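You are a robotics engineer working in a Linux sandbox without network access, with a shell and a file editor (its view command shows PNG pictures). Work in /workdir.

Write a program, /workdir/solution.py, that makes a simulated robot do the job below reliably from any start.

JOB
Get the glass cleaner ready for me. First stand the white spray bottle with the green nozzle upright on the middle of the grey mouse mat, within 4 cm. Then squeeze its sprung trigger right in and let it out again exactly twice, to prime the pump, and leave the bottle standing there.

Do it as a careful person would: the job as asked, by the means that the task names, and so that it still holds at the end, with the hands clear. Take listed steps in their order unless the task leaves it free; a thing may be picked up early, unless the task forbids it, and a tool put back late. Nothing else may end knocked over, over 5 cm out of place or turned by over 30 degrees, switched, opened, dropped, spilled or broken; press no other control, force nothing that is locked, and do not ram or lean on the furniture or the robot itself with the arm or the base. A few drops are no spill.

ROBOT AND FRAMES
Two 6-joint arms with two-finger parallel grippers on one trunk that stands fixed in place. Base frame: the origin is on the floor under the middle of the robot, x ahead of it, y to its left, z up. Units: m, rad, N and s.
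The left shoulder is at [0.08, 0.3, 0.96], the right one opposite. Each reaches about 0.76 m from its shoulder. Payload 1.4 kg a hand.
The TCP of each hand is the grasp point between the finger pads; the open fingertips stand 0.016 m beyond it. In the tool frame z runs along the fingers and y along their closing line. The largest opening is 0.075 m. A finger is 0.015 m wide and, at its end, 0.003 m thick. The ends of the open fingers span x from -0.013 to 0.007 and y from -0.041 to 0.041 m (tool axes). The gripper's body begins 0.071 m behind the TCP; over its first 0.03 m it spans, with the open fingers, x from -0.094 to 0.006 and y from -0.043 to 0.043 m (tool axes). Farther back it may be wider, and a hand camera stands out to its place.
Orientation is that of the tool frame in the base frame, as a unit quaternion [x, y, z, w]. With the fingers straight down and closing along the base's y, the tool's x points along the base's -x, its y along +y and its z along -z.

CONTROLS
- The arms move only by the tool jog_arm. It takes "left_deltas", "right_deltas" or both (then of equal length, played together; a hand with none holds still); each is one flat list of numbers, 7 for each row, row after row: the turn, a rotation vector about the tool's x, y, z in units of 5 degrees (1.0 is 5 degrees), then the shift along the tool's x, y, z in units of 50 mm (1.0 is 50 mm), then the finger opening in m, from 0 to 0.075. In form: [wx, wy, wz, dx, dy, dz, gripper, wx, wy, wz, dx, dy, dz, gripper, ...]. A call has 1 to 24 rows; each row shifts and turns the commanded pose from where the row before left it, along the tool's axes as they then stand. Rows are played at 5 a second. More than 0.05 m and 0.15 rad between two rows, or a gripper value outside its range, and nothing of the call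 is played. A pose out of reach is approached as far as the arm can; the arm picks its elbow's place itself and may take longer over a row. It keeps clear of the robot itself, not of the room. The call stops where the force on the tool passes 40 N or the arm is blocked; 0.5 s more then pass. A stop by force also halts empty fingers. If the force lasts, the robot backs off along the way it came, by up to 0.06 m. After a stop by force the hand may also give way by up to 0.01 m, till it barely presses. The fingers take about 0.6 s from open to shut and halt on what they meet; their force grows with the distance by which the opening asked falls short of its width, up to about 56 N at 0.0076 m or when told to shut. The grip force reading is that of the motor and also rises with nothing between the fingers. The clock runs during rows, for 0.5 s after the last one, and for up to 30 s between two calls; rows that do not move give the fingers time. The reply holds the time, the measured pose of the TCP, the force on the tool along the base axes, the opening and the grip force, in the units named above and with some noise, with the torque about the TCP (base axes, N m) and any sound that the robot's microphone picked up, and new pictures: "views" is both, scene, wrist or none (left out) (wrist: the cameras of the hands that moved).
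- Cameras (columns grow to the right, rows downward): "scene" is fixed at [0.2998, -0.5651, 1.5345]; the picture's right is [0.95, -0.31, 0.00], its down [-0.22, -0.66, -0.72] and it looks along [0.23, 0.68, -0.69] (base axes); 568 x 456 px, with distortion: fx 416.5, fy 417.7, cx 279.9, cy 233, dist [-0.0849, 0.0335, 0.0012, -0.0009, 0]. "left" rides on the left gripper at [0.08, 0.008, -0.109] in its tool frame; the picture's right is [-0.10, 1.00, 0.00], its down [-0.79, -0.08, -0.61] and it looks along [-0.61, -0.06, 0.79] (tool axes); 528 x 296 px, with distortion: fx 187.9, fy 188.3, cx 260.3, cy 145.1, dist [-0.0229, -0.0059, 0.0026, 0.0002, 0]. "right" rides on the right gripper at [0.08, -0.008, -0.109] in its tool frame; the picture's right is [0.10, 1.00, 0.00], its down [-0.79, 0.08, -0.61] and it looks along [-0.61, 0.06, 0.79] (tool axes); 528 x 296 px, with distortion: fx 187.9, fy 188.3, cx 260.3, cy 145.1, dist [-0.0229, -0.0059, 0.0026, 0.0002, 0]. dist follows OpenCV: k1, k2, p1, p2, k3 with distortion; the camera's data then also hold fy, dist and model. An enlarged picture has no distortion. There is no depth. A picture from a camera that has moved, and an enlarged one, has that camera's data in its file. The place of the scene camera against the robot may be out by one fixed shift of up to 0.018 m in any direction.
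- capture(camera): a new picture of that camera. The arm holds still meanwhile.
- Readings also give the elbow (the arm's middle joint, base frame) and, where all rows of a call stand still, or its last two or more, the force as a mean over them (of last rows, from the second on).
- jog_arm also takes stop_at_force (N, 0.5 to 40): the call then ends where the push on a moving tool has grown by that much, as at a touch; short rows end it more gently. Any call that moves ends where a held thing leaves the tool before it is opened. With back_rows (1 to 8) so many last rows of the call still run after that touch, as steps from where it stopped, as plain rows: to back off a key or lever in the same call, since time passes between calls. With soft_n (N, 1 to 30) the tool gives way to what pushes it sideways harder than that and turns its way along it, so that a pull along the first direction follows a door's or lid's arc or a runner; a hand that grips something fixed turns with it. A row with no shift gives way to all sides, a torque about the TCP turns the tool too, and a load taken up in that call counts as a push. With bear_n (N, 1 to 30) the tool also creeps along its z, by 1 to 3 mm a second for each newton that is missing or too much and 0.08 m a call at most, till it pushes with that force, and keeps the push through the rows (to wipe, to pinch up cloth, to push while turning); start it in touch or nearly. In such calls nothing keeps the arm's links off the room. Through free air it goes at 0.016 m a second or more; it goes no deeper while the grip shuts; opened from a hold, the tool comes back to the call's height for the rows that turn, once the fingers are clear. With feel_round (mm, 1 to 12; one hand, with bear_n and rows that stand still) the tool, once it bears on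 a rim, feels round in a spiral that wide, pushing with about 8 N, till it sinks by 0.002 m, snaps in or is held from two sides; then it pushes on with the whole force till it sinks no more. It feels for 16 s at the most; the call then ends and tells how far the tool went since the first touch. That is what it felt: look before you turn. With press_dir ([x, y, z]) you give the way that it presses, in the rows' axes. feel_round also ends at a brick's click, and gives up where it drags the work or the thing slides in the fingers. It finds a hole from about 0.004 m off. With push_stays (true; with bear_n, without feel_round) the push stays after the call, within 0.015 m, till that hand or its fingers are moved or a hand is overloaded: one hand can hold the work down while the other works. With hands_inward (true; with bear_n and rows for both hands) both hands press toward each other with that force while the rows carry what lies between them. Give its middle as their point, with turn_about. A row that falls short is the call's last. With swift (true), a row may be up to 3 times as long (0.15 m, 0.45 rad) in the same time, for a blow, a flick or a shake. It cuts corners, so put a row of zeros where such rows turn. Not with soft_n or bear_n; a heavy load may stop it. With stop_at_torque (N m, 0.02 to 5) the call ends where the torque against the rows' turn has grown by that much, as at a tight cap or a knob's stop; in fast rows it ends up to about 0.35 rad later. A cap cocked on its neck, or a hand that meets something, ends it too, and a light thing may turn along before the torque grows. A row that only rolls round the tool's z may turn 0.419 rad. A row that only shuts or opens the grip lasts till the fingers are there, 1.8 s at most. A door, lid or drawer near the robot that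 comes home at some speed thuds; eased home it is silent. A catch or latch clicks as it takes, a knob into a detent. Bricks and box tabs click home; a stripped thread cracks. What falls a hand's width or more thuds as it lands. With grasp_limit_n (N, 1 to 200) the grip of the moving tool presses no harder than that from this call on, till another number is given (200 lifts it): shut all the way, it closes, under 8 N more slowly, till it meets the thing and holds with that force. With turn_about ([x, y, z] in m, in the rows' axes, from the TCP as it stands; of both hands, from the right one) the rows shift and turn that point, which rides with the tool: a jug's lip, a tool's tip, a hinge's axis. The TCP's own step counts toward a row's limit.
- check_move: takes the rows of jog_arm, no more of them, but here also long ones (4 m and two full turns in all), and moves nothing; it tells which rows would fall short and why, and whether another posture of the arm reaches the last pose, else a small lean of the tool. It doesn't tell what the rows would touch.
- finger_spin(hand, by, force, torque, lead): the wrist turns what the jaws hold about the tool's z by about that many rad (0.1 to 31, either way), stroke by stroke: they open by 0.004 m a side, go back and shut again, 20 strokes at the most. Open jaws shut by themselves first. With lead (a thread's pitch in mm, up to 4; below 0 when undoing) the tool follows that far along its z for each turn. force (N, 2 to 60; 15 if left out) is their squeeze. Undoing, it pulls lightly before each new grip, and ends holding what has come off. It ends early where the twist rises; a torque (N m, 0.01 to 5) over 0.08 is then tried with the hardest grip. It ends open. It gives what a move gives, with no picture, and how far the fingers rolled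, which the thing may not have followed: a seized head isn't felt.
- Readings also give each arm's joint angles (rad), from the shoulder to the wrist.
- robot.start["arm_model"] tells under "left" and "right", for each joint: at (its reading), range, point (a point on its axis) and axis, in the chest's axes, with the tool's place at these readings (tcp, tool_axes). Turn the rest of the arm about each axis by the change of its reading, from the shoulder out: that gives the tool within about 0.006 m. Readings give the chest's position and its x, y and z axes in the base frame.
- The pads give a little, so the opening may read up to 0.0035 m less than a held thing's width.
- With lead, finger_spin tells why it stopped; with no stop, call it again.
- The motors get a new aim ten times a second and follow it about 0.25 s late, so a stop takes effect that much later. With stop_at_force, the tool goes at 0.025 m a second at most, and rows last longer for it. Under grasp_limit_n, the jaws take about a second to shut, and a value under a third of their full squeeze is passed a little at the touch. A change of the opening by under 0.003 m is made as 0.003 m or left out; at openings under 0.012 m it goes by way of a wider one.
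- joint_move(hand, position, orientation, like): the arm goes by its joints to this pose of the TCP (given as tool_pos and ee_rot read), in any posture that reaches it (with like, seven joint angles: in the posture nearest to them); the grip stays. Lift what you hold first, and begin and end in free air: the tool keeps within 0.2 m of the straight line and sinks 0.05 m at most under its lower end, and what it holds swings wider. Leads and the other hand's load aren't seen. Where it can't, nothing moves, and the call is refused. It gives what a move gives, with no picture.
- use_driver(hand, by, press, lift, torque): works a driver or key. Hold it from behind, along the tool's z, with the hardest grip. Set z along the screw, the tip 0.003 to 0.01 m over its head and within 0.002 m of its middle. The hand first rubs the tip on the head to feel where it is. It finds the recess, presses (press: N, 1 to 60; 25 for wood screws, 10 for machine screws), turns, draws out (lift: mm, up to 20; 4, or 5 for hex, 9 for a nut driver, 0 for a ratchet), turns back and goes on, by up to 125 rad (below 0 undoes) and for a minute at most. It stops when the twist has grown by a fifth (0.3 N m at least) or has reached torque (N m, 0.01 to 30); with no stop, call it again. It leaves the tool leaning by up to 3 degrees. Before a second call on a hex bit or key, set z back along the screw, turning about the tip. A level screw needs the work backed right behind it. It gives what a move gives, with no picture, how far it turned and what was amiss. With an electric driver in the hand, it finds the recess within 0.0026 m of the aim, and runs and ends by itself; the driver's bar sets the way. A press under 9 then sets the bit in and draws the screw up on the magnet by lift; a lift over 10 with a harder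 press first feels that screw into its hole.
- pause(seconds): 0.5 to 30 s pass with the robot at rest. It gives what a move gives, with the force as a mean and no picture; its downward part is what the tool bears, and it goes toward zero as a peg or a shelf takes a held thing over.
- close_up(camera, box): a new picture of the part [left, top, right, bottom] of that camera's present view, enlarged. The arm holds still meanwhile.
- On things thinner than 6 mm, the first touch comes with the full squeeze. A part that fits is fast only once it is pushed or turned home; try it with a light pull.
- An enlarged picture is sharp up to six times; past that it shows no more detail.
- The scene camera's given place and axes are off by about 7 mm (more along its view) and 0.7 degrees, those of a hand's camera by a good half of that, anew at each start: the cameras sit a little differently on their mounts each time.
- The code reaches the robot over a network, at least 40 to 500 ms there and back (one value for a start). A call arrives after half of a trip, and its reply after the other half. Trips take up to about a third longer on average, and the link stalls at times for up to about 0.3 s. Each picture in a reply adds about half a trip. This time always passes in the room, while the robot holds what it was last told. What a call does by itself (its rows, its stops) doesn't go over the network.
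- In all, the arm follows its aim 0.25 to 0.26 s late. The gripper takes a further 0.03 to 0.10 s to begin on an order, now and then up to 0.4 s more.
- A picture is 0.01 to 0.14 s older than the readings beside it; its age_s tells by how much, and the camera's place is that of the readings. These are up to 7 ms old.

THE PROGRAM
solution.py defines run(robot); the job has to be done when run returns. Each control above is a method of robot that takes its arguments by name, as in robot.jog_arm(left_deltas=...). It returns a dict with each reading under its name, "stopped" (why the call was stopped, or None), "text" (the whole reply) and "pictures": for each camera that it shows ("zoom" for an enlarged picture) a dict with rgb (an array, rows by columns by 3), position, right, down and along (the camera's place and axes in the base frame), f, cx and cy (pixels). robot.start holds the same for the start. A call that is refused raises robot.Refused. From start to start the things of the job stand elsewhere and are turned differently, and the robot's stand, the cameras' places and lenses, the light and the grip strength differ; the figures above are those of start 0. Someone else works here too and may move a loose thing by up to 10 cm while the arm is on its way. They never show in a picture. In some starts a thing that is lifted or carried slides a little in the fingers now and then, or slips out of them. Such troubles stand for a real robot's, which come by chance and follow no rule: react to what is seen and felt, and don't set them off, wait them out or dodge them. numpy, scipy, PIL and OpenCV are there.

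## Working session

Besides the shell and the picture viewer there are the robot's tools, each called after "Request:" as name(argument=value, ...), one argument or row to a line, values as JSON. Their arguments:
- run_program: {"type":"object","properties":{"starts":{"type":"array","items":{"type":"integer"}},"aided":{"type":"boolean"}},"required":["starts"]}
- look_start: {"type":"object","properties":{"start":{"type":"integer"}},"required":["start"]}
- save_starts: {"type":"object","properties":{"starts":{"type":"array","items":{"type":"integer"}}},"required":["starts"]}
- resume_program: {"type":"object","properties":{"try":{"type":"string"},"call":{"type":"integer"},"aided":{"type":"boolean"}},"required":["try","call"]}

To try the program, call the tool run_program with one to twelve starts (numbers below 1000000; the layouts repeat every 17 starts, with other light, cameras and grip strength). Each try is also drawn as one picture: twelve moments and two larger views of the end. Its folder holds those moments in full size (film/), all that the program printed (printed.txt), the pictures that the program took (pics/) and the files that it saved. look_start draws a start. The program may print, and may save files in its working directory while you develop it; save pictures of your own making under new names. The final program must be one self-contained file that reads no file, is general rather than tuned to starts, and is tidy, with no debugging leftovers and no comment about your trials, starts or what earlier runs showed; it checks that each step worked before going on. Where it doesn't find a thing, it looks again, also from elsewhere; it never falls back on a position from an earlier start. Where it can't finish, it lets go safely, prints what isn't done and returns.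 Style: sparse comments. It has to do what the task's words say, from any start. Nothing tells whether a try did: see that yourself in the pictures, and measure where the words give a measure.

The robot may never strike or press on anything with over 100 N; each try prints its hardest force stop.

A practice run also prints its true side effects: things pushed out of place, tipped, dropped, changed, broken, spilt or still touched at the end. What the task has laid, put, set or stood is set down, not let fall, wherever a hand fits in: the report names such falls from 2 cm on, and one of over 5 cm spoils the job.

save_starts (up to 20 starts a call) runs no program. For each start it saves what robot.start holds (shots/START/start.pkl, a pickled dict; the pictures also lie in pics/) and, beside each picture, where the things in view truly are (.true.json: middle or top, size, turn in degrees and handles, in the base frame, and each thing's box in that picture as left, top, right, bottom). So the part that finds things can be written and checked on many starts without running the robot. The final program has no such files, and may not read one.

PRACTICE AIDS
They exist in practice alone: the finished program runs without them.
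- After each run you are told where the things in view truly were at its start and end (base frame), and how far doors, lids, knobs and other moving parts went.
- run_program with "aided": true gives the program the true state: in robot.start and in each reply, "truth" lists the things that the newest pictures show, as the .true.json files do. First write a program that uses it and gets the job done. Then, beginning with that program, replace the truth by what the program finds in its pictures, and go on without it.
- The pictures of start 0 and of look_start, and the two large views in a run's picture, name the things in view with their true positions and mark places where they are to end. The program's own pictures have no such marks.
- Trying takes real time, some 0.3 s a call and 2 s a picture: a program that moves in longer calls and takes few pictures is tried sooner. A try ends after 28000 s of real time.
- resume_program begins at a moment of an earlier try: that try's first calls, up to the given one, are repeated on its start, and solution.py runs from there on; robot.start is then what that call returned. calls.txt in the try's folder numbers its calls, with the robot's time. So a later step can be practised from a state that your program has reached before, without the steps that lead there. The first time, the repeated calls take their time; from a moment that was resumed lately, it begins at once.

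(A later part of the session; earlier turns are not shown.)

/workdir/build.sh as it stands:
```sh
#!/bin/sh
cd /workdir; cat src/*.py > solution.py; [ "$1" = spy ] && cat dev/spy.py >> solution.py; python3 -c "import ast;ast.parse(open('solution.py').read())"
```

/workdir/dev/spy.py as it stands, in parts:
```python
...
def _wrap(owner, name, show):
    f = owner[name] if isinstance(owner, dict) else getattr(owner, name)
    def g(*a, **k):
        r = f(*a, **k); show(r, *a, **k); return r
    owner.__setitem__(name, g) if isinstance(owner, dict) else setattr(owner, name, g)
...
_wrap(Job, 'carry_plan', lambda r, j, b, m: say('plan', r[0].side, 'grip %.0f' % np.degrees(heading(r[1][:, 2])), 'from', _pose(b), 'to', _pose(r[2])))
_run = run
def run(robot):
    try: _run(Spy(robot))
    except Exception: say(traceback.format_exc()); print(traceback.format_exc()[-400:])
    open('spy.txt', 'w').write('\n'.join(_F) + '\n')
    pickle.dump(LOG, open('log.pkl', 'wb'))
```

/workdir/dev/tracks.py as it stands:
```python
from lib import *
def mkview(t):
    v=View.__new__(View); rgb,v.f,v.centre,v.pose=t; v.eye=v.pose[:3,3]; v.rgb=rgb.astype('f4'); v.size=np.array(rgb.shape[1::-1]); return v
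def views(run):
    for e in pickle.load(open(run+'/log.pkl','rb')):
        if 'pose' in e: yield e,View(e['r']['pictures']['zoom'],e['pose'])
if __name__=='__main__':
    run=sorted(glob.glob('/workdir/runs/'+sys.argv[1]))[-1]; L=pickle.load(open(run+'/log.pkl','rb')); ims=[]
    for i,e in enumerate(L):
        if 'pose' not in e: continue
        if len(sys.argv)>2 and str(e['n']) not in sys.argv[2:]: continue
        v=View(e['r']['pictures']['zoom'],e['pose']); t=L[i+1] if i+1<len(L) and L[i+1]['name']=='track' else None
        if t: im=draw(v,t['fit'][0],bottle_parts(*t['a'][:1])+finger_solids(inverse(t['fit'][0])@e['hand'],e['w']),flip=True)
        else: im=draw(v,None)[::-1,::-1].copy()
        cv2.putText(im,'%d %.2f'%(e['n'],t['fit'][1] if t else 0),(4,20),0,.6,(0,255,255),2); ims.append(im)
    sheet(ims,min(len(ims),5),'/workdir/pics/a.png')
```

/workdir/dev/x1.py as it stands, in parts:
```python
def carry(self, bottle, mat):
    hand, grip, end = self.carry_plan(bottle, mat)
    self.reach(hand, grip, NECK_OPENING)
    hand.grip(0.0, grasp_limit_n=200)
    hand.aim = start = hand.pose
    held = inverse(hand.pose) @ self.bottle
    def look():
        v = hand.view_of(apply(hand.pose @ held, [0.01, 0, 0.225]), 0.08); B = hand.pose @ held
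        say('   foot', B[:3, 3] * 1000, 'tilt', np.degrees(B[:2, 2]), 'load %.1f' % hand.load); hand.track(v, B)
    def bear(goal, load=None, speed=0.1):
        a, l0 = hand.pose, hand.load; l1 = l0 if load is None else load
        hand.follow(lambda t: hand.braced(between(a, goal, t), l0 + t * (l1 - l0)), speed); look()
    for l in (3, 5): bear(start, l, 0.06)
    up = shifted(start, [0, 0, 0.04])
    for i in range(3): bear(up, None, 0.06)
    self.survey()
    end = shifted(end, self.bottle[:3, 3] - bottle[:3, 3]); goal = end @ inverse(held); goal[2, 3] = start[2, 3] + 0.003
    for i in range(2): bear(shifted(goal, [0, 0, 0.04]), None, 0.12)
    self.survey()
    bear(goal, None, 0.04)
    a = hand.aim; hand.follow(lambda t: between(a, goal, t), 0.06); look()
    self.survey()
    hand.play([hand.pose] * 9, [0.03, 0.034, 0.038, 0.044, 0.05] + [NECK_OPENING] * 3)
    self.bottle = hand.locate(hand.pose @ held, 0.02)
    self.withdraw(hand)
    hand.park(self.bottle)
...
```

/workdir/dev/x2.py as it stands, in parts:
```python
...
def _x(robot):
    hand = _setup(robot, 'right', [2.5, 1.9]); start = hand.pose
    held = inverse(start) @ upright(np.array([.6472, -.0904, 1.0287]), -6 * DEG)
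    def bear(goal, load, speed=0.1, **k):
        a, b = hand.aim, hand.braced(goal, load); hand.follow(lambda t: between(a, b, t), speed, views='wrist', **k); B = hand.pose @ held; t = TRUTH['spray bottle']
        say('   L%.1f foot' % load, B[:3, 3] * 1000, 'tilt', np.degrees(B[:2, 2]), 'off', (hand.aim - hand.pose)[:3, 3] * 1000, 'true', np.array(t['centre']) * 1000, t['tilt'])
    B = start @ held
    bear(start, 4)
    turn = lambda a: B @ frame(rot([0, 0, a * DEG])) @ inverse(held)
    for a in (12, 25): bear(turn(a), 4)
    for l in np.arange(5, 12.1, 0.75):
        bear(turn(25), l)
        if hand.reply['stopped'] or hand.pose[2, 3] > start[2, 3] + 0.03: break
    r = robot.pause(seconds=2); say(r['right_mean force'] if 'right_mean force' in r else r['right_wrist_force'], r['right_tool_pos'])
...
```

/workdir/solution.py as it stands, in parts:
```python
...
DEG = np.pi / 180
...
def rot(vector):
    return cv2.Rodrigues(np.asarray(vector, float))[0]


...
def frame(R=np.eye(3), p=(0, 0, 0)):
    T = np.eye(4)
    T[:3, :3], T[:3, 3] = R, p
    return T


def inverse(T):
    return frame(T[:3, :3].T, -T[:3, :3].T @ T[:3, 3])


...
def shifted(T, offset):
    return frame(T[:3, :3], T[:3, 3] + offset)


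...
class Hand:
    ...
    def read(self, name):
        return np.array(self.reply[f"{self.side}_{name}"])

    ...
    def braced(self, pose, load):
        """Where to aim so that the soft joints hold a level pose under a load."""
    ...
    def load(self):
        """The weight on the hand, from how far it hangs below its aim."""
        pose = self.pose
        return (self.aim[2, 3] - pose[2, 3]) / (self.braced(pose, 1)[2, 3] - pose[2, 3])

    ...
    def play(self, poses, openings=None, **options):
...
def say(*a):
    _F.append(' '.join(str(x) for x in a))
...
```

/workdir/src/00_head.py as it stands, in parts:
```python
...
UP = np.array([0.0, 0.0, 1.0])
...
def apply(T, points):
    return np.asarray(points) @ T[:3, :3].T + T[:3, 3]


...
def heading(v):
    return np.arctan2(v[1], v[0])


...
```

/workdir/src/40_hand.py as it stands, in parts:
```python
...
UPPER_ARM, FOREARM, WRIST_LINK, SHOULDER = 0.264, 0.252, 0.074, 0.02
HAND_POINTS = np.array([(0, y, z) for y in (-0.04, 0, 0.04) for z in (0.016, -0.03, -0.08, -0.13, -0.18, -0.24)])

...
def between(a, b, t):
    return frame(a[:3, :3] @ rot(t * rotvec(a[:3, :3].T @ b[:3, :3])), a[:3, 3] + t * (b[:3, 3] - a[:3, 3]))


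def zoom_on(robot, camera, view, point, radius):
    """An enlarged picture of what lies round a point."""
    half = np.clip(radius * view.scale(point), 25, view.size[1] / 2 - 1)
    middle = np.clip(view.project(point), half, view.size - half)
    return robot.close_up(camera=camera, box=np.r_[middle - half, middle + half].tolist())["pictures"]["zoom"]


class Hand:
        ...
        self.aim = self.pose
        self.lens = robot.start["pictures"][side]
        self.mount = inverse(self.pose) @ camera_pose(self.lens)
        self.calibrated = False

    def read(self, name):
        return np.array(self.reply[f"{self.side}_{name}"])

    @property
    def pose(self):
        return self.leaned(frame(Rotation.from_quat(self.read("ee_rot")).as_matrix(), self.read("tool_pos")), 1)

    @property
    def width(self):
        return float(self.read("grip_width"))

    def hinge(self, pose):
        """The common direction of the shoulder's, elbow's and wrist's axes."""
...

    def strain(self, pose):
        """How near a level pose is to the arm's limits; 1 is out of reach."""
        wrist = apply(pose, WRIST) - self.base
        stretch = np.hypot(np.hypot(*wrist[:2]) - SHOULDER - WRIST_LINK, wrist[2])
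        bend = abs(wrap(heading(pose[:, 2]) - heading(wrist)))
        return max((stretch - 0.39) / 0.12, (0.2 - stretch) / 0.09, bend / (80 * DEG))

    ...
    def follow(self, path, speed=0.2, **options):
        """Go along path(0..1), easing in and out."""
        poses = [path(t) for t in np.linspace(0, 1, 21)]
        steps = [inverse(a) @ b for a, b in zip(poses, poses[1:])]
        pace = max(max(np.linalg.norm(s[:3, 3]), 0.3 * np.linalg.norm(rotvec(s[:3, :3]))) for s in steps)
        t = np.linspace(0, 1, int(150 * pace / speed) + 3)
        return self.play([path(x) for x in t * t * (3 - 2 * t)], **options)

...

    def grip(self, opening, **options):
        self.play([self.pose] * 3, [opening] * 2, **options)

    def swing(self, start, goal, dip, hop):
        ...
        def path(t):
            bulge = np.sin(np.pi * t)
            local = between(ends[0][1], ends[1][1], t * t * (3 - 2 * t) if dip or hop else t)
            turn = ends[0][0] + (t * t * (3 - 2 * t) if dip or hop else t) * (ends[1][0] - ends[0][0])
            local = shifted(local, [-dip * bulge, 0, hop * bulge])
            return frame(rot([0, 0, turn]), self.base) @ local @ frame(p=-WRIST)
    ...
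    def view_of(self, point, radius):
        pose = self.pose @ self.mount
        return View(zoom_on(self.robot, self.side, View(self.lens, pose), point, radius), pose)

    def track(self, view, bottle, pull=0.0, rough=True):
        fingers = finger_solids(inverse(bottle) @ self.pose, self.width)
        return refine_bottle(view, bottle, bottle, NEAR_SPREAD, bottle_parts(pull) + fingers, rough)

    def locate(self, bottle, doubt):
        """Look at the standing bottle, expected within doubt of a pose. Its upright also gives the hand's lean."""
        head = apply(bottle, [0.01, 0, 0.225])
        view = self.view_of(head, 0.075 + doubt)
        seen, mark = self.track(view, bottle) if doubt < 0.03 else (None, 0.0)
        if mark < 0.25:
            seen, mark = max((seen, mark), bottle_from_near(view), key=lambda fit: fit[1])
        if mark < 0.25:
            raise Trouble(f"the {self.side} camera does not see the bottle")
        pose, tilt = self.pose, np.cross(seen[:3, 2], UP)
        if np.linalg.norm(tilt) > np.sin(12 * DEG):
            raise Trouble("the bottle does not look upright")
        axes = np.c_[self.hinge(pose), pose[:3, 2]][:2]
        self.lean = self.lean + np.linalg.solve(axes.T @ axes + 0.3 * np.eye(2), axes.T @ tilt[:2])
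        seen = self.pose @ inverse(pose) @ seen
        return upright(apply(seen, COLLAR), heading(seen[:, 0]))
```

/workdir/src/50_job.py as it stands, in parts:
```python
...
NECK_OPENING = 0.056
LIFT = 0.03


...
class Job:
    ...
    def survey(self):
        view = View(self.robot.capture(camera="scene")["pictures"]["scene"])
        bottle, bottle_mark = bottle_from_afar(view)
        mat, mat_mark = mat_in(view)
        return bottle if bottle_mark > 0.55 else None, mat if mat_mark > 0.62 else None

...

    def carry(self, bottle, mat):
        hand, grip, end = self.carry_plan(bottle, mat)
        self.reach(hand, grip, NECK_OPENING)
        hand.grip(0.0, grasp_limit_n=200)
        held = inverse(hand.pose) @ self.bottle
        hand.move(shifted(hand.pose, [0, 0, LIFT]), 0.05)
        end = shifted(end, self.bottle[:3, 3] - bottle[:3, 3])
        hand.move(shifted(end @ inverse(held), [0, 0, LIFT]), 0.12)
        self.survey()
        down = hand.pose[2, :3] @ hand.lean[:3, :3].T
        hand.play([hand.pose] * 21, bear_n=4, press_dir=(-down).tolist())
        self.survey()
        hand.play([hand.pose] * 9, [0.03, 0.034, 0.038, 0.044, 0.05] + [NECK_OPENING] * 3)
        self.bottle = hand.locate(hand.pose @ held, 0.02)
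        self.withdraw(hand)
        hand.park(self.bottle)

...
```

Request:
resume_program(
  try="011_start1",
  call=18,
  aided=true,
)

```text
start 1: the program ran to its end; ended at 46 s after 14 calls; force stops 0; side effects: glass spray is still touched; picture: runs/012_start1/film.png
truly, at the start (base frame, m): spray bottle middle [0.654, -0.092, 0.935], turned 174.0 degrees; mouse mat middle [0.502, 0.199, 0.802], turned 88.0 degrees; spray bottle trigger middle [0.691, -0.096, 1.025], turned to -0.0 degrees (shut 0.0, open 20.0); dial middle [0.78, 0.34, 0.848], turned to 0.0 degrees (shut 0.0, open 355.0); timer middle [0.78, 0.34, 0.817], turned -100.0 degrees; mobile phone middle [0.75, 0.108, 0.805], turned -115.0 degrees; yellow order book cover middle [0.651, 0.101, 0.63], turned to -0.0 degrees (shut 0.0, open 185.0); yellow order book middle [0.647, 0.1, 0.625], turned -6.0 degrees
truly, at the end (base frame, m): spray bottle middle [0.661, -0.089, 0.951], turned -157.0 degrees; mouse mat middle [0.502, 0.199, 0.802], turned 88.0 degrees; spray bottle trigger middle [0.692, -0.074, 1.042], turned to -0.0 degrees (shut 0.0, open 20.0); mobile phone middle [0.75, 0.108, 0.805], turned -115.0 degrees; plastic folder middle [0.892, -0.203, 0.851], turned 0.0 degrees; red hardback notebook middle [0.89, -0.228, 0.864], turned 0.0 degrees; maroon notebook middle [0.894, -0.211, 0.849], turned 0.0 degrees; red hardback notebook cover middle [0.893, -0.234, 0.865], turned to -0.0 degrees (shut 0.0, open 185.0); maroon notebook cover middle [0.898, -0.217, 0.85], turned to 0.0 degrees (shut 0.0, open 180.0); lilac notebook middle [0.891, -0.249, 0.85], turned -1.0 degrees; white notebook middle [0.893, -0.283, 0.843], turned 0.0 degrees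; tablet cover middle [0.991, -0.045, 0.943], turned to -0.0 degrees (shut 0.0, open 180.0); tablet middle [0.995, -0.046, 0.941], turned -115.0 degrees; magazine file middle [0.895, -0.249, 0.85], turned -90.0 degrees; tablet stand middle [0.978, -0.034, 0.885], turned -115.0 degrees; red diary middle [0.882, -0.329, 0.821], turned 0.0 degrees
truly, parts that move: spray bottle trigger turns from 0 (shut) to 20 (open) degrees: -0 at the start, -0 to -0 on the way, -0 at the end; dial turns from 0 (shut) to 355 (open) degrees: 0 at the start, 0 to 0 on the way, 0 at the end; yellow order book cover turns from 0 (shut) to 185 (open) degrees: -0 at the start, -0 to -0 on the way, -0 at the end; red hardback notebook cover turns from 0 (shut) to 185 (open) degrees: -0 at the start, -0 to -0 on the way, -0 at the end; maroon notebook cover turns from 0 (shut) to 180 (open) degrees: 0 at the start, 0 to 0 on the way, 0 at the end; tablet cover turns from 0 (shut) to 180 (open) degrees: -0 at the start, -0 to -0 on the way, -0 at the end; lilac notebook cover turns from 0 (shut) to 180 (open) degrees: 0 at the start, 0 to 0 on the way, 0 at the end
```

```bash
cd /workdir && cat runs/012*/spy.txt | cut -c1-170
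```

```text
#1 t29 r n5 p [ 644.9  -95.5 1003.1] F [-6.  -3.  -3.4] w29.7/0 f58 {'views': 'wrist'}  
   L4.0 foot [649.3 -90.5 815.4] tilt [-0.3  0.1] off [ 1.5  0.4 43.2] true [656. -93. 935.] 1
#2 t31 r n6 p [ 647.4  -96.5 1001.4] F [-7.2 -0.5 -3. ] w29.7/0 f58 {'views': 'wrist'}  
   L4.0 foot [652.2 -92.3 813.7] tilt [-0.7  0.5] off [-0.1  0.6 39. ] true [659. -93. 935.] 1
#3 t33 r n7 p [649.5 -97.8 999.7] F [-7.4 -1.6 -3.6] w29.7/0 f58 {'views': 'wrist'}  
   L4.0 foot [652.6 -92.8 812. ] tilt [-0.6  0.4] off [-1.3  1.4 34.2] true [660. -94. 936.] 1
#4 t34 r n2 p [ 650.   -97.9 1000.2] F [-5.3 -0.1 -4. ] w29.7/0 f58 {'views': 'wrist'}  
   L5.0 foot [653.  -92.3 812.5] tilt [-0.6  0.2] off [-1.7  1.5 42.1] true [660. -94. 936.] 1
#5 t35 r n2 p [ 649.1  -97.5 1001. ] F [-4.9 -1.5 -7.2] w29.7/0 f58 {'views': 'wrist'}  
   L5.8 foot [652.4 -91.8 813.3] tilt [-0.7  0.2] off [-0.8  1.1 47.6] true [659. -93. 936.] 1
#6 t36 r n2 p [ 649.3  -97.4 1001.1] F [-6.  -0.6 -5.6] w29.7/0 f58 {'views': 'wrist'}  
   L6.5 foot [652.1 -91.  813.4] tilt [-0.6 -0.1] off [-1.1  1.  53.8] true [659. -93. 936.] 1
#7 t37 r n2 p [ 649.1  -97.6 1001. ] F [-6.4  1.  -4.5] w29.7/0 f58 {'views': 'wrist'}  
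   L7.2 foot [651.8 -92.  813.3] tilt [-0.5  0.2] off [-1.1  1.2 60.3] true [658. -93. 936.] 1
#8 t38 r n2 p [ 648.6  -96.4 1001.6] F [-4.2 -0.4 -6.6] w29.7/0 f58 {'views': 'wrist'}  
   L8.0 foot [650.1 -89.6 813.9] tilt [-0.2 -0.2] off [-0.9 -0.1 66. ] true [658. -92. 936.] 1
#9 t39 r n2 p [ 648.2  -95.7 1002.1] F [-5.8  0.5 -5.5] w29.7/0 f58 {'views': 'wrist'}  
   L8.8 foot [650.8 -89.1 814.4] tilt [-0.5 -0.1] off [-0.9 -0.8 71.8] true [658. -91. 936.] 1
#10 t40 r n2 p [ 648.5  -95.8 1005.2] F [-2.3  0.1 -8. ] w29.7/0 f58 {'views': 'wrist'}  
   L9.5 foot [652.4 -89.3 817.5] tilt [-0.9 -0.1] off [-1.6 -0.7 75. ] true [658. -90. 939.] 1
#11 t41 r n2 p [ 648.6  -95.5 1007.8] F [ 1.7 -0.3 -8.2] w29.7/0 f58 {'views': 'wrist'}  
   L10.2 foot [654.9 -88.7 820.2] tilt [-1.7 -0.2] off [-2.3 -1.1 78.8] true [659. -90. 941.] 1
#12 t42 r n2 p [ 648.8  -95.  1013.6] F [-3.4 -0.5 -8.9] w29.7/0 f58 {'views': 'wrist'}  
   L11.0 foot [658.5 -88.  826.2] tilt [-2.7 -0.2] off [-3.1 -1.6 79.3] true [660. -89. 947.] 1
#13 t43 r n2 p [ 649.1  -94.7 1017.4] F [-2.4  0.  -9.1] w29.7/0 f58 {'views': 'wrist'}  
   L11.8 foot [661.8 -87.3 830.2] tilt [-3.6 -0.4] off [-4.2 -2.  81.8] true [661. -89. 951.] 2
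[-2.41, -0.17, -8.65] [0.6492, -0.0947, 1.0173]
```

```bash
cd /workdir && python3 - <<'E'
s=open('dev/x2.py').read()
a=s.index("    bear(start, 4)")
s=s[:a]+'''    turn = lambda a, z=0: B @ frame(rot([0, 0, a * DEG]), [0, 0, z]) @ inverse(held)
    bear(start, 4); bear(turn(25), 4); bear(turn(25), 9); bear(turn(25, 0.02), 9); bear(turn(25, 0.04), 9);bear(turn(25, 0.06), 9)
    for a in range(21, -30, -4):
        bear(turn(a, 0.06), 9)
        if hand.reply['stopped']: break
_run = _x
'''
open('dev/x3.py','w').write(s)
E
./build.sh spy; cat dev/x3.py >> solution.py
```

```text
(no output)
```

Request:
resume_program(
  try="011_start1",
  call=18,
  aided=true,
)

```text
start 1: the program ran to its end; ended at 42 s after 9 calls; force stops 0; side effects: glass spray is still touched; picture: runs/013_start1/film.png
truly, at the start (base frame, m): spray bottle middle [0.654, -0.092, 0.935], turned 174.0 degrees; mouse mat middle [0.502, 0.199, 0.802], turned 88.0 degrees; spray bottle trigger middle [0.691, -0.096, 1.025], turned to -0.0 degrees (shut 0.0, open 20.0); dial middle [0.78, 0.34, 0.848], turned to 0.0 degrees (shut 0.0, open 355.0); timer middle [0.78, 0.34, 0.817], turned -100.0 degrees; mobile phone middle [0.75, 0.108, 0.805], turned -115.0 degrees; yellow order book cover middle [0.651, 0.101, 0.63], turned to -0.0 degrees (shut 0.0, open 185.0); yellow order book middle [0.647, 0.1, 0.625], turned -6.0 degrees
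truly, at the end (base frame, m): spray bottle middle [0.648, -0.091, 0.94], turned -169.0 degrees; mouse mat middle [0.502, 0.199, 0.802], turned 88.0 degrees; spray bottle trigger middle [0.7, -0.082, 1.022], turned to -0.0 degrees (shut 0.0, open 20.0); mobile phone middle [0.75, 0.108, 0.805], turned -115.0 degrees; plastic folder middle [0.892, -0.203, 0.851], turned 0.0 degrees; red hardback notebook middle [0.89, -0.228, 0.864], turned 0.0 degrees; maroon notebook middle [0.894, -0.211, 0.849], turned 0.0 degrees; red hardback notebook cover middle [0.893, -0.234, 0.865], turned to -0.0 degrees (shut 0.0, open 185.0); maroon notebook cover middle [0.898, -0.217, 0.85], turned to 0.0 degrees (shut 0.0, open 180.0); lilac notebook middle [0.891, -0.249, 0.85], turned -1.0 degrees; lilac notebook cover middle [0.898, -0.259, 0.848], turned to 0.0 degrees (shut 0.0, open 180.0); white notebook middle [0.893, -0.283, 0.843], turned 0.0 degrees; tablet cover middle [0.991, -0.045, 0.943], turned to -0.0 degrees (shut 0.0, open 180.0); tablet middle [0.995, -0.046, 0.941], turned -115.0 degrees; magazine file middle [0.895, -0.249, 0.85], turned -90.0 degrees; tablet stand middle [0.978, -0.034, 0.885], turned -115.0 degrees
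truly, parts that move: spray bottle trigger turns from 0 (shut) to 20 (open) degrees: -0 at the start, -0 to -0 on the way, -0 at the end; dial turns from 0 (shut) to 355 (open) degrees: 0 at the start, 0 to 0 on the way, 0 at the end; yellow order book cover turns from 0 (shut) to 185 (open) degrees: -0 at the start, -0 to -0 on the way, -0 at the end; red hardback notebook cover turns from 0 (shut) to 185 (open) degrees: -0 at the start, -0 to -0 on the way, -0 at the end; maroon notebook cover turns from 0 (shut) to 180 (open) degrees: 0 at the start, 0 to 0 on the way, 0 at the end; lilac notebook cover turns from 0 (shut) to 180 (open) degrees: 0 at the start, 0 to 0 on the way, 0 at the end; tablet cover turns from 0 (shut) to 180 (open) degrees: -0 at the start, -0 to -0 on the way, -0 at the end
```

```bash
cd /workdir && cat runs/013*/spy.txt | sed "s/w29.*wrist'}//" | paste - - | cut -c1-220
```

```text
#1 t29 r n5 p [ 644.9  -95.5 1003.1] F [-6.  -3.  -3.4]   	   L4.0 foot [649.3 -90.5 815.4] tilt [-0.3  0.1] off [ 1.5  0.4 43.2] true [656. -93. 935.] 1
#2 t32 r n11 p [650.  -97.6 999.6] F [-7.6 -0.3 -3. ]   	   L4.0 foot [653.5 -91.8 811.9] tilt [-0.7  0.1] off [-1.8  1.2 34.3] true [660. -94. 935.] 1
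#3 t34 r n5 p [ 647.5  -95.9 1003.8] F [-7.1 -1.5 -7.3]   	   L9.0 foot [651.1 -89.3 816.1] tilt [-0.8 -0.1] off [-0.3 -0.6 72.2] true [657. -91. 938.] 1
#4 t35 r n3 p [ 650.   -96.2 1008.3] F [  7.5   0.9 -11.4]   	   L9.0 foot [649.8 -90.3 820.6] tilt [0.3 0.1] off [-4.7 -0.5 88.1] true [658. -91. 940.] 2
#5 t36 r n3 p [ 650.9  -95.6 1028.7] F [  9.5  -0.6 -11.9]   	   L9.0 foot [651.5 -89.4 841. ] tilt [0.1 0. ] off [-7.5 -1.2 88. ] true [660. -91. 960.] 2
#6 t37 r n3 p [ 650.5  -95.8 1049.2] F [  0.5  -0.8 -11.2]   	   L9.0 foot [651.6 -89.3 861.5] tilt [-0.1 -0.1] off [-9.1 -1.2 87.8] true [660. -91. 981.] 2
#7 t39 r n3 p [ 650.7  -95.4 1054.1] F [-2.8 -1.6 -9.3]   	   L9.0 foot [653.6 -89.1 866.4] tilt [-0.5 -0.1] off [-9.8 -1.6 87.4] true [661. -90. 987.] 1
#8 t40 r n3 p [ 650.9  -95.  1054.4] F [ 7.7  0.5 -8.8]   	   L9.0 foot [652.3 -88.5 866.7] tilt [ 0.1 -0.1] off [-10.6  -2.   91.8] true [660. -90. 986.] 2
#9 t42 r n3 p [ 647.2  -94.5 1006.1] F [ 0.3 -0.7 -5.4] w30.0/0 f58 {'views': 'wrist'} stopped in row 3 (right hand): the arm was blocked; the commanded pose is now the measured one 	   L9.0 foot [619.5 -91.8 820.4] tilt
```

```bash
cd /workdir && python3 - <<'E'
s=open('dev/x2.py').read()
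a=s.index("    bear(start, 4)")
s=s[:a]+'''    at = lambda x, y, z: shifted(start, [x, y, z])
    def show(tag):
        B = hand.pose @ held; t = TRUTH['spray bottle']
        say('  ', tag, 'foot', B[:3, 3] * 1000, 'tilt', np.degrees(B[:2, 2]), 'off', (hand.aim - hand.pose)[:3, 3] * 1000, 'true', np.array(t['centre']) * 1000, t['tilt'])
    def seq(tag, keys, **k):
        hand.play([hand.aim] + [hand.braced(at(*p[:3]), p[3]) for p in keys], views='wrist', **k); show(tag)
    def home(y):
        seq('home', [(0, y, 0, l) for l in np.linspace(hand.load, 4, 4)[1:]] + [(0, y, 0, 4)] * 2)
    home(0)
    up = lambda y: [(0, y, 0, 6), (0, y, 0, 8), (0, y, .005, 9.5), (0, y, .02, 10), (0, y, .03, 10)]
    down = lambda y: [(0, y, .02, 9), (0, y, .01, 8), (0, y, 0, 7), (0, y, 0, 5.5), (0, y, 0, 4)]
    seq('E1', up(0) + [(0, y, .03, 10) for y in np.linspace(0, .06, 12)] + down(.06)); home(.06)
    seq('E2', up(.06) + [(0, .06, .03, 10)] * 8 + [(0, y, .03, 10) for y in (.045, .03, .015, 0, 0)] + down(0)); home(0)
    for tag, k in (('plain', {}), ('swift', dict(swift=True)), ('soft', dict(soft_n=30)), ('stopf', dict(stop_at_force=40))):
        seq(tag, up(0), **k)
        if not hand.reply['stopped']: seq(tag + ' down', down(0), **k)
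        home(0)
_run = _x
'''
open('dev/x3.py','w').write(s)
E
./build.sh spy; cat dev/x3.py >> solution.py
```

```text
(no output)
```

Request:
resume_program(
  try="011_start1",
  call=18,
  aided=true,
)

```text
start 1: the program ran to its end; ended at 51 s after 10 calls; force stops 0; side effects: glass spray is still touched; picture: runs/014_start1/film.png
truly, at the start (base frame, m): spray bottle middle [0.654, -0.092, 0.935], turned 174.0 degrees; mouse mat middle [0.502, 0.199, 0.802], turned 88.0 degrees; spray bottle trigger middle [0.691, -0.096, 1.025], turned to -0.0 degrees (shut 0.0, open 20.0); dial middle [0.78, 0.34, 0.848], turned to 0.0 degrees (shut 0.0, open 355.0); timer middle [0.78, 0.34, 0.817], turned -100.0 degrees; mobile phone middle [0.75, 0.108, 0.805], turned -115.0 degrees; yellow order book cover middle [0.651, 0.101, 0.63], turned to -0.0 degrees (shut 0.0, open 185.0); yellow order book middle [0.647, 0.1, 0.625], turned -6.0 degrees
truly, at the end (base frame, m): spray bottle middle [0.656, -0.09, 0.936], turned 177.0 degrees; mouse mat middle [0.502, 0.199, 0.802], turned 88.0 degrees; spray bottle trigger middle [0.694, -0.09, 1.025], turned to -0.0 degrees (shut 0.0, open 20.0); mobile phone middle [0.75, 0.108, 0.805], turned -115.0 degrees; plastic folder middle [0.892, -0.203, 0.851], turned 0.0 degrees; red hardback notebook middle [0.89, -0.228, 0.864], turned 0.0 degrees; maroon notebook middle [0.894, -0.211, 0.849], turned 0.0 degrees; red hardback notebook cover middle [0.893, -0.234, 0.865], turned to -0.0 degrees (shut 0.0, open 185.0); maroon notebook cover middle [0.898, -0.217, 0.85], turned to 0.0 degrees (shut 0.0, open 180.0); lilac notebook middle [0.891, -0.249, 0.85], turned -1.0 degrees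; lilac notebook cover middle [0.898, -0.259, 0.848], turned to 0.0 degrees (shut 0.0, open 180.0); white notebook middle [0.893, -0.283, 0.843], turned 0.0 degrees; tablet cover middle [0.991, -0.045, 0.943], turned to -0.0 degrees (shut 0.0, open 180.0); tablet middle [0.995, -0.046, 0.941], turned -115.0 degrees; magazine file middle [0.895, -0.249, 0.85], turned -90.0 degrees; tablet stand middle [0.978, -0.034, 0.885], turned -115.0 degrees
truly, parts that move: spray bottle trigger turns from 0 (shut) to 20 (open) degrees: -0 at the start, -0 to -0 on the way, -0 at the end; dial turns from 0 (shut) to 355 (open) degrees: 0 at the start, 0 to 0 on the way, 0 at the end; yellow order book cover turns from 0 (shut) to 185 (open) degrees: -0 at the start, -0 to -0 on the way, -0 at the end; red hardback notebook cover turns from 0 (shut) to 185 (open) degrees: -0 at the start, -0 to -0 on the way, -0 at the end; maroon notebook cover turns from 0 (shut) to 180 (open) degrees: 0 at the start, 0 to 0 on the way, 0 at the end; lilac notebook cover turns from 0 (shut) to 180 (open) degrees: 0 at the start, 0 to 0 on the way, 0 at the end; tablet cover turns from 0 (shut) to 180 (open) degrees: -0 at the start, -0 to -0 on the way, -0 at the end; computer power button slides from 0 (shut) to 2 (open) mm: -0 at the start, -0 to -0 on the way, -0 at the end
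              ~~~~~~~~~~~~~~~~~~^^^^^^^^^^^^^^^^^^^^^
  File "solution.py", line 787, in call
    r = getattr(s.r, name)(**kw); s.note(r); s.n += 1
    return self._answer()
           ~~~~~~~~~~~~^^
Refused: row 1 steps farther than a row can; nothing moved
```

```bash
cd /workdir && cat runs/014*/spy.txt | sed "s/w[0-9.]*\/0.*}//; s/(right hand).*//" | paste - - | cut -c1-220; tail -22 runs/014*/calls.txt | cut -d' ' -f2 | tr '\n' ' '
```

```text
#1 t29 r n5 p [ 644.   -95.7 1002.6] F [-6.3 -2.1 -3.8]   	   home foot [648.4 -90.4 814.9] tilt [-0.3 -0. ] off [ 2.4  0.6 43.7] true [656. -93. 935.] 1
#2 t34 r n22 p [ 647.2  -33.3 1005.1] F [ 2.6  0.7 -3.3]   	   E1 foot [649.6 -27.  817.4] tilt [ 0.3 -0.3] off [-1.2 -1.6 45.2] true [658. -30. 936.] 2
#3 t36 r n5 p [ 646.5  -33.3 1004.7] F [ 0.9 -0.1 -2.1]   	   home foot [649.3 -26.6 817. ] tilt [ 0.2 -0.5] off [-0.5 -1.6 45.6] true [658. -30. 936.] 2
#4 t41 r n23 p [ 646.1  -92.1 1003.1] F [ 0.5  0.3 -1.4]   	   E2 foot [647.6 -86.3 815.4] tilt [ 0.6 -0.2] off [ 0.3 -3.  43.2] true [656. -87. 936.] 2
#5 t43 r n5 p [ 645.7  -91.9 1003. ] F [-1.4 -0.9 -1.7]   	   home foot [648.  -86.  815.3] tilt [ 0.3 -0.2] off [ 0.7 -3.2 43.3] true [655. -87. 936.] 2
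#6 t45 r n5 p [ 645.9  -90.3 1003.8] F [-0.6 -0.6 -0.2]  stopped in row 5 	   plain foot [637.7 -87.  816.2] tilt [3.5 0.6] off [0. 0. 0.] true [652. -87. 938.] 5
#7 t47 r n5 p [ 643.2  -92.5 1000.8] F [0.3 0.  0.3]  stopped in row 5 	   home foot [644.2 -87.7 813.1] tilt [0.7 0.1] off [0. 0. 0.] true [653. -88. 936.] 2
#8 t49 r n5 p [ 643.   -93.3 1003.9] F [ 0.1  1.1 -2.5]  stopped in row 5 	   swift foot [632.9 -90.7 816.4] tilt [4.1 0.8] off [0. 0. 0.] true [649. -90. 938.] 6
#9 t51 r n5 p [645.2 -93.7 999.9] F [ 0.7 -0.2 -0.5]  stopped in row 5 	   home foot [648.1 -88.5 812.2] tilt [ 0.2 -0. ] off [0. 0. 0.] true [656. -90. 936.] 1
Traceback (most recent call last):	  File "solution.py", line 818, in run
  File "solution.py", line 847, in _x	    seq(tag, up(0), **k)
    ~~~^^^^^^^^^^^^^^^^^	  File "solution.py", line 838, in seq
  File "solution.py", line 552, in play	    self.reply = self.robot.jog_arm(**deltas, **options)
                 ~~~~~~~~~~~~~~~~~~^^^^^^^^^^^^^^^^^^^^^	  File "solution.py", line 787, in call
Refused: row 1 steps farther than a row can; nothing moved	
16.7 16.8 19.6 19.6 21.0 21.0 22.7 22.8 23.9 23.9 26.3 26.3 27.8 29.4 34.4 35.9 41.1 42.7 44.8 46.9 49.0 51.1 
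```

```bash
cd /workdir && python3 - <<'E'
s=open('src/40_hand.py').read()
a,b=s.index("    @property\n    def load"),s.index("    def strain")
s=s[:a]+s[b:]
s=s.replace('''    def grip(self, opening''','''    def aim_at(self, aim, speed=0.08):
        start = self.aim
        return self.follow(lambda t: between(start, aim, t), speed)

    def hop(self, start, goal):
        """Lift the held bottle, carry it and lower it. That takes one call: a call may not end far from its aim."""
        def resting(pose):
            return SAG_AT_REST / (self.braced(pose, 1)[2, 3] - pose[2, 3])

        self.aim_at(self.braced(start, resting(start)))
        rows = np.arange(1, 25)
        way = ease(np.clip((rows - 3) / 16, 0, 1))
        raised = np.interp(rows, [0, 4, 18, 24], [0, 1, 1, 0])
        loads = np.interp(rows, [0, 3, 20, 24], [resting(start), WEIGHT, WEIGHT, resting(goal)])
        aims = [self.braced(shifted(between(start, goal, t), LIFT * up * UP), load) for t, up, load in zip(way, raised, loads)]
        return self.play([self.aim] + aims)

    def grip(self, opening''')
s=s.replace('''def zoom_on(''','''def ease(t):
    return t * t * (3 - 2 * t)


def zoom_on(''')
s=s.replace("t * t * (3 - 2 * t) if dip or hop else t","ease(t) if dip or hop else t").replace("for x in t * t * (3 - 2 * t)","for x in ease(t)")
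s=s.replace("HAND_POINTS =","WEIGHT = 9.8\nSAG_AT_REST = 0.06\nLIFT = 0.045\nHAND_POINTS =",1)
open('src/40_hand.py','w').write(s)
s=open('src/50_job.py').read()
s=s.replace("LIFT = 0.03\n","")
a,b=s.index("        held = inverse(hand.pose)"),s.index("        hand.play([hand.pose] * 9")
s=s[:a]+'''        hand.aim = start = hand.pose
        held = self.held(hand, inverse(start) @ self.bottle)
        end = shifted(end, (start @ held)[:3, 3] - bottle[:3, 3])
        hand.hop(start, end @ inverse(held))
        held = self.held(hand, held)
        for _ in range(2):
            foot = hand.pose @ held
            hand.aim_at(frame(rot([0, 0, heading(foot[:, 0])]), foot[:3, 3]) @ inverse(held))
        held = self.held(hand, held)
        self.survey()
'''+s[b:]
s=s.replace('''    def carry(self''','''    def held(self, hand, held):
        bottle = hand.pose @ held
        hand.track(hand.view_of(apply(bottle, [0.01, 0, 0.215]), 0.08), bottle)
        return held

    def carry(self''')
open('src/50_job.py','w').write(s)
s=open('dev/spy.py').read()
s=s.replace("_run = run\n","_wrap(Job, 'held', lambda r, j, h, b: say('  held foot', (h.pose @ r)[:3, 3] * 1000, 'tilt', np.degrees((h.pose @ r)[:2, 2]), 'off', (h.aim - h.pose)[:3, 3] * 1000))\n_run = run\n")
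s=s.replace("print(traceback.format_exc()[-400:])","print(traceback.format_exc()[-120:])")
open('dev/spy.py','w').write(s)
E
sed -i 's/        if mark < 0.25:/        if mark < 0.15:/' src/40_hand.py; ./build.sh spy
```

```text
(no output)
```

Request:
run_program(
  starts=[1],
  aided=true,
)

```text
start 1: the program ran to its end; ended at 90 s after 51 calls; force stops 0; side effects: none; picture: runs/015_start1/film.png
truly, at the start (base frame, m): spray bottle middle [0.654, -0.092, 0.935], turned 174.0 degrees; mouse mat middle [0.502, 0.199, 0.802], turned 88.0 degrees; spray bottle trigger middle [0.691, -0.096, 1.025], turned to -0.0 degrees (shut 0.0, open 20.0); dial middle [0.78, 0.34, 0.848], turned to 0.0 degrees (shut 0.0, open 355.0); timer middle [0.78, 0.34, 0.817], turned -100.0 degrees; mobile phone middle [0.75, 0.108, 0.805], turned -115.0 degrees; yellow order book cover middle [0.651, 0.101, 0.63], turned to -0.0 degrees (shut 0.0, open 185.0); yellow order book middle [0.647, 0.1, 0.625], turned -6.0 degrees
truly, at the end (base frame, m): spray bottle middle [0.504, 0.167, 0.938], turned 157.0 degrees; mouse mat middle [0.502, 0.199, 0.802], turned 88.0 degrees; spray bottle trigger middle [0.537, 0.153, 1.029], turned to -0.0 degrees (shut 0.0, open 20.0); keyboard middle [0.65, 0.665, 0.813], turned -88.0 degrees
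truly, parts that move: spray bottle trigger turns from 0 (shut) to 20 (open) degrees: -0 at the start, -0 to 20 on the way, -0 at the end; dial turns from 0 (shut) to 355 (open) degrees: 0 at the start, 0 to 0 on the way, 0 at the end; yellow order book cover turns from 0 (shut) to 185 (open) degrees: -0 at the start, -0 to -0 on the way, -0 at the end; red hardback notebook cover turns from 0 (shut) to 185 (open) degrees: -0 at the start, -0 to -0 on the way, -0 at the end; maroon notebook cover turns from 0 (shut) to 180 (open) degrees: 0 at the start, 0 to 0 on the way, 0 at the end; lilac notebook cover turns from 0 (shut) to 180 (open) degrees: 0 at the start, 0 to 0 on the way, 0 at the end; tablet cover turns from 0 (shut) to 180 (open) degrees: -0 at the start, -0 to -0 on the way, -0 at the end
```

```bash
cd /workdir && tail -n +33 runs/015*/spy.txt | cut -c1-150; cd dev; python3 tracks.py '015*'
```

```text
#16 t27 r n7 p [ 645.   -94.  1001.3] F [-7.5 -2.4 -3.6] w30.0/0 f58   
#17 t33 r n24 p [ 495.6  174.9 1007. ] F [-2.8 -3.2  0.1] w30.0/0 f58  stopped in row 24 (right hand): the arm was blocked; the commanded pose is now 
#18   true [507. 173. 939.] yaw -24.0 tilt 2 trig -0.0
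  track 0.42 hand [ -3.3  -4.9 184.1] yaw 49.3 pitch -4.2 roll 0.4 
  held foot [498.1 175.7 821.5] tilt [0.6 0.6] off [0. 0. 0.]
#19 t34 r n2 p [ 494.6  173.4 1007. ] F [0.7 1.4 0.4] w30.0/0 f58   
#20 t35 r n2 p [ 494.7  173.3 1007. ] F [1.1 2.  0.4] w30.0/0 f58   
#21   true [507. 172. 939.] yaw -24.0 tilt 2 trig -0.0
  track 0.37 hand [  2.1   0.8 192.9] yaw 46.9 pitch -5.5 roll 1.4 
  held foot [499.  175.9 821.5] tilt [0. 0.] off [0.2 0.  0. ]
#22   true [507. 172. 939.] yaw -24.0 tilt 2 trig -0.0
  afar 0.85 [509.5 207.4 799.8] -22
  mat 0.73 [504.8 223.9 802.8] 89
#23 t41 r n8 p [ 494.7  173.  1007.5] F [0.5 1.2 0.4] w56.4/56 f0   
#24   true [504. 168. 938.] yaw -21.0 tilt 0 trig -0.0
  track 0.29 hand [ -3.1   0.4 186.8] yaw 52.8 pitch -5.0 roll -0.1 
  locate [497.4 171.1 820.7] -29 hand [ -3.3   0.3 186.8] yaw 52.8 pitch -4.6 roll 0.0 lean [1.8 1.4]
#25 t44 r n10 p [ 388.4  125.1 1004.2] F [ 2.7  3.9 -2.9] w56.4/56 f0   
#26 t49 r n24 p [ 445.5 -381.3 1030.2] F [ 4.2 -0.3  0.1] w56.4/56 f0   
#27 t53 r n16 p [ 366.9 -518.  1032.9] F [-2.4  3.1 -0.7] w56.4/56 f0   
#28   true [504. 168. 938.] yaw -21.0 tilt 0 trig -0.0
  afar 0.88 [506.5 197.9 797.7] -20
  mat 0.73 [504.9 230.3 802.8] 89
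#29 t61 r n24 p [ 475.9   26.1 1003.7] F [-3.5 -4.1  1.2] w74.9/75 f0   
#30 t62 r n2 p [ 470.4   36.1 1002.9] F [-4.4 -1.9  2.2] w74.9/75 f0   
#31   true [504. 168. 938.] yaw -21.0 tilt 0 trig -0.0
  near 0.86
  locate [497.7 174.3 818. ] -21 hand [  24.  -138.9  184.9] yaw 90.8 pitch -4.0 roll -0.2 lean [3.1 1.1]
#32 t64 r n5 p [ 473.3   74.  1017.6] F [-4.8 -3.4 -0.5] w74.9/75 f0   
#33   true [504. 168. 938.] yaw -21.0 tilt 0 trig -0.0
  track 0.82 hand [  12.9 -103.2  199.9] yaw 90.3 pitch -4.1 roll -0.2 
  locate [498.2 174.8 818.6] -21 hand [  12.8 -103.   199. ] yaw 90.3 pitch -4.6 roll -0.1 lean [4.  0.5]
#34 t66 r n6 p [ 495.2  124.9 1017.3] F [-4.2 -3.4  0.9] w74.9/75 f0   
#35   true [504. 168. 938.] yaw -21.0 tilt 0 trig -0.0
  track 0.79 hand [ 15.8 -47.7 196.8] yaw 89.8 pitch -4.3 roll -0.1 
  locate [497.3 175.  820.8] -21 hand [ 15.8 -47.6 196.5] yaw 89.7 pitch -4.6 roll 0.0 lean [4.5 0.1]
#36 t69 r n8 p [ 511.1  167.4 1018. ] F [-5.1 -4.3  0.6] w74.9/75 f0   
#37   true [504. 168. 938.] yaw -21.0 tilt 0 trig -0.0
  track 0.72 hand [ 16.3  -0.5 195.8] yaw 90.1 pitch -5.8 roll 0.2 
  locate [496.  173.8 822.2] -21 hand [ 16.4  -0.6 195.8] yaw 90.1 pitch -5.6 roll 0.1 lean [4.  0.4]
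#38 t70 r n3 p [ 511.4  167.8 1018.2] F [-7.9 -5.9  1.7] w64.0/64 f0   
#39 t72 r n7 p [ 505.9  172.3 1017.9] F [ 1.3 -0.5  1.3] w51.8/40 f58   
#40   true [504. 169. 938.] yaw -21.0 tilt 1 trig 20.0
#41 t74 r n7 p [ 510.7  168.9 1016.3] F [-5.5 -4.9  0.8] w74.9/75 f0   
#42   true [504. 168. 938.] yaw -22.0 tilt 0 trig -0.0
  track 0.72 hand [ 13.8   1.8 193.8] yaw 90.5 pitch -5.7 roll 0.7 
  locate [497.2 172.4 822.5] -22 hand [ 13.9   1.8 193.8] yaw 90.5 pitch -5.6 roll 0.6 lean [3.7 0.5]
#43 t76 r n3 p [ 511.1  168.5 1016.8] F [-3.2 -2.8  0.4] w63.7/64 f0   
#44 t78 r n7 p [ 506.5  172.4 1016.4] F [1.7 2.  0.1] w51.5/40 f57   
#45   true [504. 168. 938.] yaw -22.0 tilt 0 trig 20.0
#46 t80 r n7 p [ 511.2  169.  1015.2] F [-5.  -2.9  0.5] w74.6/75 f0   
#47   true [504. 167. 938.] yaw -23.0 tilt 0 trig -0.0
  track 0.71 hand [ 13.6   3.5 192.7] yaw 91.4 pitch -5.2 roll 0.5 
  locate [497.3 170.9 822.5] -22 hand [ 13.6   3.5 192.7] yaw 91.4 pitch -5.3 roll 0.5 lean [3.8 0.6]
#48 t83 r n10 p [ 470.9   60.4 1006.2] F [ 4.7  3.2 -2.1] w74.6/75 f0   
#49 t89 r n24 p [ 399.  -499.1 1043.6] F [ 2.7 -1.  -0.6] w74.6/75 f0   
#50 t90 r n4 p [ 372.5 -519.5 1043.8] F [ 2.2 -1.7 -2.3] w74.6/75 f0   
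#51   true [504. 167. 938.] yaw -23.0 tilt 0 trig -0.0
  afar 0.87 [505.7 196.6 797.7] -21
  mat 0.73 [504.8 230.2 802.8] 89
```

```bash
cd /workdir && python3 - <<'E'
s=open('dev/x2.py').read()
a=s.index("    bear(start, 4)")
s=s[:a]+'''    c = hand.braced(start, 1)[2, 3] - start[2, 3]
    def seq(offs, **k):
        t0 = hand.reply['clock']
        st = hand.play([hand.aim] + [hand.braced(start, o / 1000 / c) for o in offs], **k); _F.pop()
        say(offs, k, 'BLOCK' if st else 'ok', 'dt %.2f' % (hand.reply['clock'] - t0 - .2 * len(offs)), 'off', (hand.aim - hand.pose)[:3, 3] * 1000, 'z', hand.pose[2, 3] * 1000)
        o = (hand.aim[2, 3] - start[2, 3]) * 1000
        hand.play([hand.aim] + [hand.braced(start, x / 1000 / c) for x in np.linspace(o, 0, 5)[1:]]); _F.pop()
        if hand.reply['stopped']: say('   back BLOCK')
    for offs in ([30, 60], [25, 50, 70], [25, 50, 80], [30, 60, 80, 80, 80], [30, 60, 90, 110, 110, 110, 98, 85, 72, 60], [30, 60, 90, 110, 110, 110, 85, 60, 60, 60],
                 [30, 60, 90, 110, 110, 110, 85, 60, 45], [30, 60, 90, 120, 150, 180, 180, 180, 150, 120, 90, 60, 40, 40], [30, 60, 90]):
        seq(offs)
    for k in (dict(soft_n=30), dict(stop_at_force=40), dict(stop_at_torque=5)): seq([30, 60, 90, 110, 110], **k)
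_run = _x
'''
open('dev/x3.py','w').write(s)
E
./build.sh spy; cat dev/x3.py >> solution.py; sed -n 16,18p runs/015*/calls.txt; python3 - <<'E'
import pickle
L=pickle.load(open('/workdir/runs/015_start1/log.pkl','rb'))
for e in L:
    if e.get('n') in (16,17): print(e['r']['right_joint angles'])
E
```

```text
16 27.0 s jog_arm
17 32.9 s jog_arm
18 33.0 s close_up
[0.194, 0.695, 0.0, 1.728, -0.974, 1.005, 0.003]
[0.965, 0.752, 0.0, 1.576, -0.866, 2.108, -0.068]
```

Request:
resume_program(
  try="011_start1",
  call=18,
)

```text
start 1: the program ran to its end; ended at 71 s after 24 calls; force stops 0; side effects: glass spray is still touched; picture: runs/016_start1/film.png
truly, at the start (base frame, m): spray bottle middle [0.654, -0.092, 0.935], turned 174.0 degrees; mouse mat middle [0.502, 0.199, 0.802], turned 88.0 degrees; spray bottle trigger middle [0.691, -0.096, 1.025], turned to -0.0 degrees (shut 0.0, open 20.0); dial middle [0.78, 0.34, 0.848], turned to 0.0 degrees (shut 0.0, open 355.0); timer middle [0.78, 0.34, 0.817], turned -100.0 degrees; mobile phone middle [0.75, 0.108, 0.805], turned -115.0 degrees; yellow order book cover middle [0.651, 0.101, 0.63], turned to -0.0 degrees (shut 0.0, open 185.0); yellow order book middle [0.647, 0.1, 0.625], turned -6.0 degrees
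truly, at the end (base frame, m): spray bottle middle [0.655, -0.089, 0.935], turned 177.0 degrees; mouse mat middle [0.502, 0.199, 0.802], turned 88.0 degrees; spray bottle trigger middle [0.692, -0.091, 1.025], turned to -0.0 degrees (shut 0.0, open 20.0); mobile phone middle [0.75, 0.108, 0.805], turned -115.0 degrees; plastic folder middle [0.892, -0.203, 0.851], turned 0.0 degrees; red hardback notebook middle [0.89, -0.228, 0.864], turned 0.0 degrees; maroon notebook middle [0.894, -0.211, 0.849], turned 0.0 degrees; red hardback notebook cover middle [0.893, -0.234, 0.865], turned to -0.0 degrees (shut 0.0, open 185.0); maroon notebook cover middle [0.898, -0.217, 0.85], turned to 0.0 degrees (shut 0.0, open 180.0); lilac notebook middle [0.891, -0.249, 0.85], turned -1.0 degrees; lilac notebook cover middle [0.898, -0.259, 0.848], turned to 0.0 degrees (shut 0.0, open 180.0); white notebook middle [0.893, -0.283, 0.843], turned 0.0 degrees; tablet cover middle [0.991, -0.045, 0.943], turned to -0.0 degrees (shut 0.0, open 180.0); tablet middle [0.995, -0.046, 0.941], turned -115.0 degrees; magazine file middle [0.895, -0.249, 0.85], turned -90.0 degrees; tablet stand middle [0.978, -0.034, 0.885], turned -115.0 degrees
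truly, parts that move: spray bottle trigger turns from 0 (shut) to 20 (open) degrees: -0 at the start, -0 to -0 on the way, -0 at the end; dial turns from 0 (shut) to 355 (open) degrees: 0 at the start, 0 to 0 on the way, 0 at the end; yellow order book cover turns from 0 (shut) to 185 (open) degrees: -0 at the start, -0 to -0 on the way, -0 at the end; red hardback notebook cover turns from 0 (shut) to 185 (open) degrees: -0 at the start, -0 to -0 on the way, -0 at the end; maroon notebook cover turns from 0 (shut) to 180 (open) degrees: 0 at the start, 0 to 0 on the way, 0 at the end; lilac notebook cover turns from 0 (shut) to 180 (open) degrees: 0 at the start, 0 to 0 on the way, 0 at the end; tablet cover turns from 0 (shut) to 180 (open) degrees: -0 at the start, -0 to -0 on the way, -0 at the end
```

```bash
cd /workdir && cat runs/016*/spy.txt | cut -c1-200
```

```text
[30, 60] {} ok dt 0.60 off [ 1.4  0.6 57.1] z 1003.6
[25, 50, 70] {} ok dt 0.60 off [ 0.9  0.3 67. ] z 1003.8000000000001
[25, 50, 80] {} ok dt 0.70 off [-0.5  0.7 76.8] z 1004.1
[30, 60, 80, 80, 80] {} ok dt 0.60 off [-1.4  0.1 76.5] z 1004.4
[30, 60, 90, 110, 110, 110, 98, 85, 72, 60] {} ok dt 0.50 off [-1.7 -1.7 57.1] z 1003.6
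[30, 60, 90, 110, 110, 110, 85, 60, 60, 60] {} ok dt 0.50 off [-0.6 -2.2 56.9] z 1003.8000000000001
[30, 60, 90, 110, 110, 110, 85, 60, 45] {} ok dt 0.60 off [-0.2 -1.7 42.9] z 1002.6999999999999
[30, 60, 90, 120, 150, 180, 180, 180, 150, 120, 90, 60, 40, 40] {} ok dt 0.60 off [-0.7 -3.5 37.8] z 1002.6999999999999
[30, 60, 90] {} ok dt 0.60 off [-0.4 -4.  86.1] z 1004.8
[30, 60, 90, 110, 110] {'soft_n': 30} BLOCK dt 1.10 off [0. 0. 0.] z 1000.9999999999999
[30, 60, 90, 110, 110] {'stop_at_force': 40} BLOCK dt 4.70 off [0. 0. 0.] z 1000.3
[30, 60, 90, 110, 110] {'stop_at_torque': 5} BLOCK dt 1.00 off [0. 0. 0.] z 999.9
```

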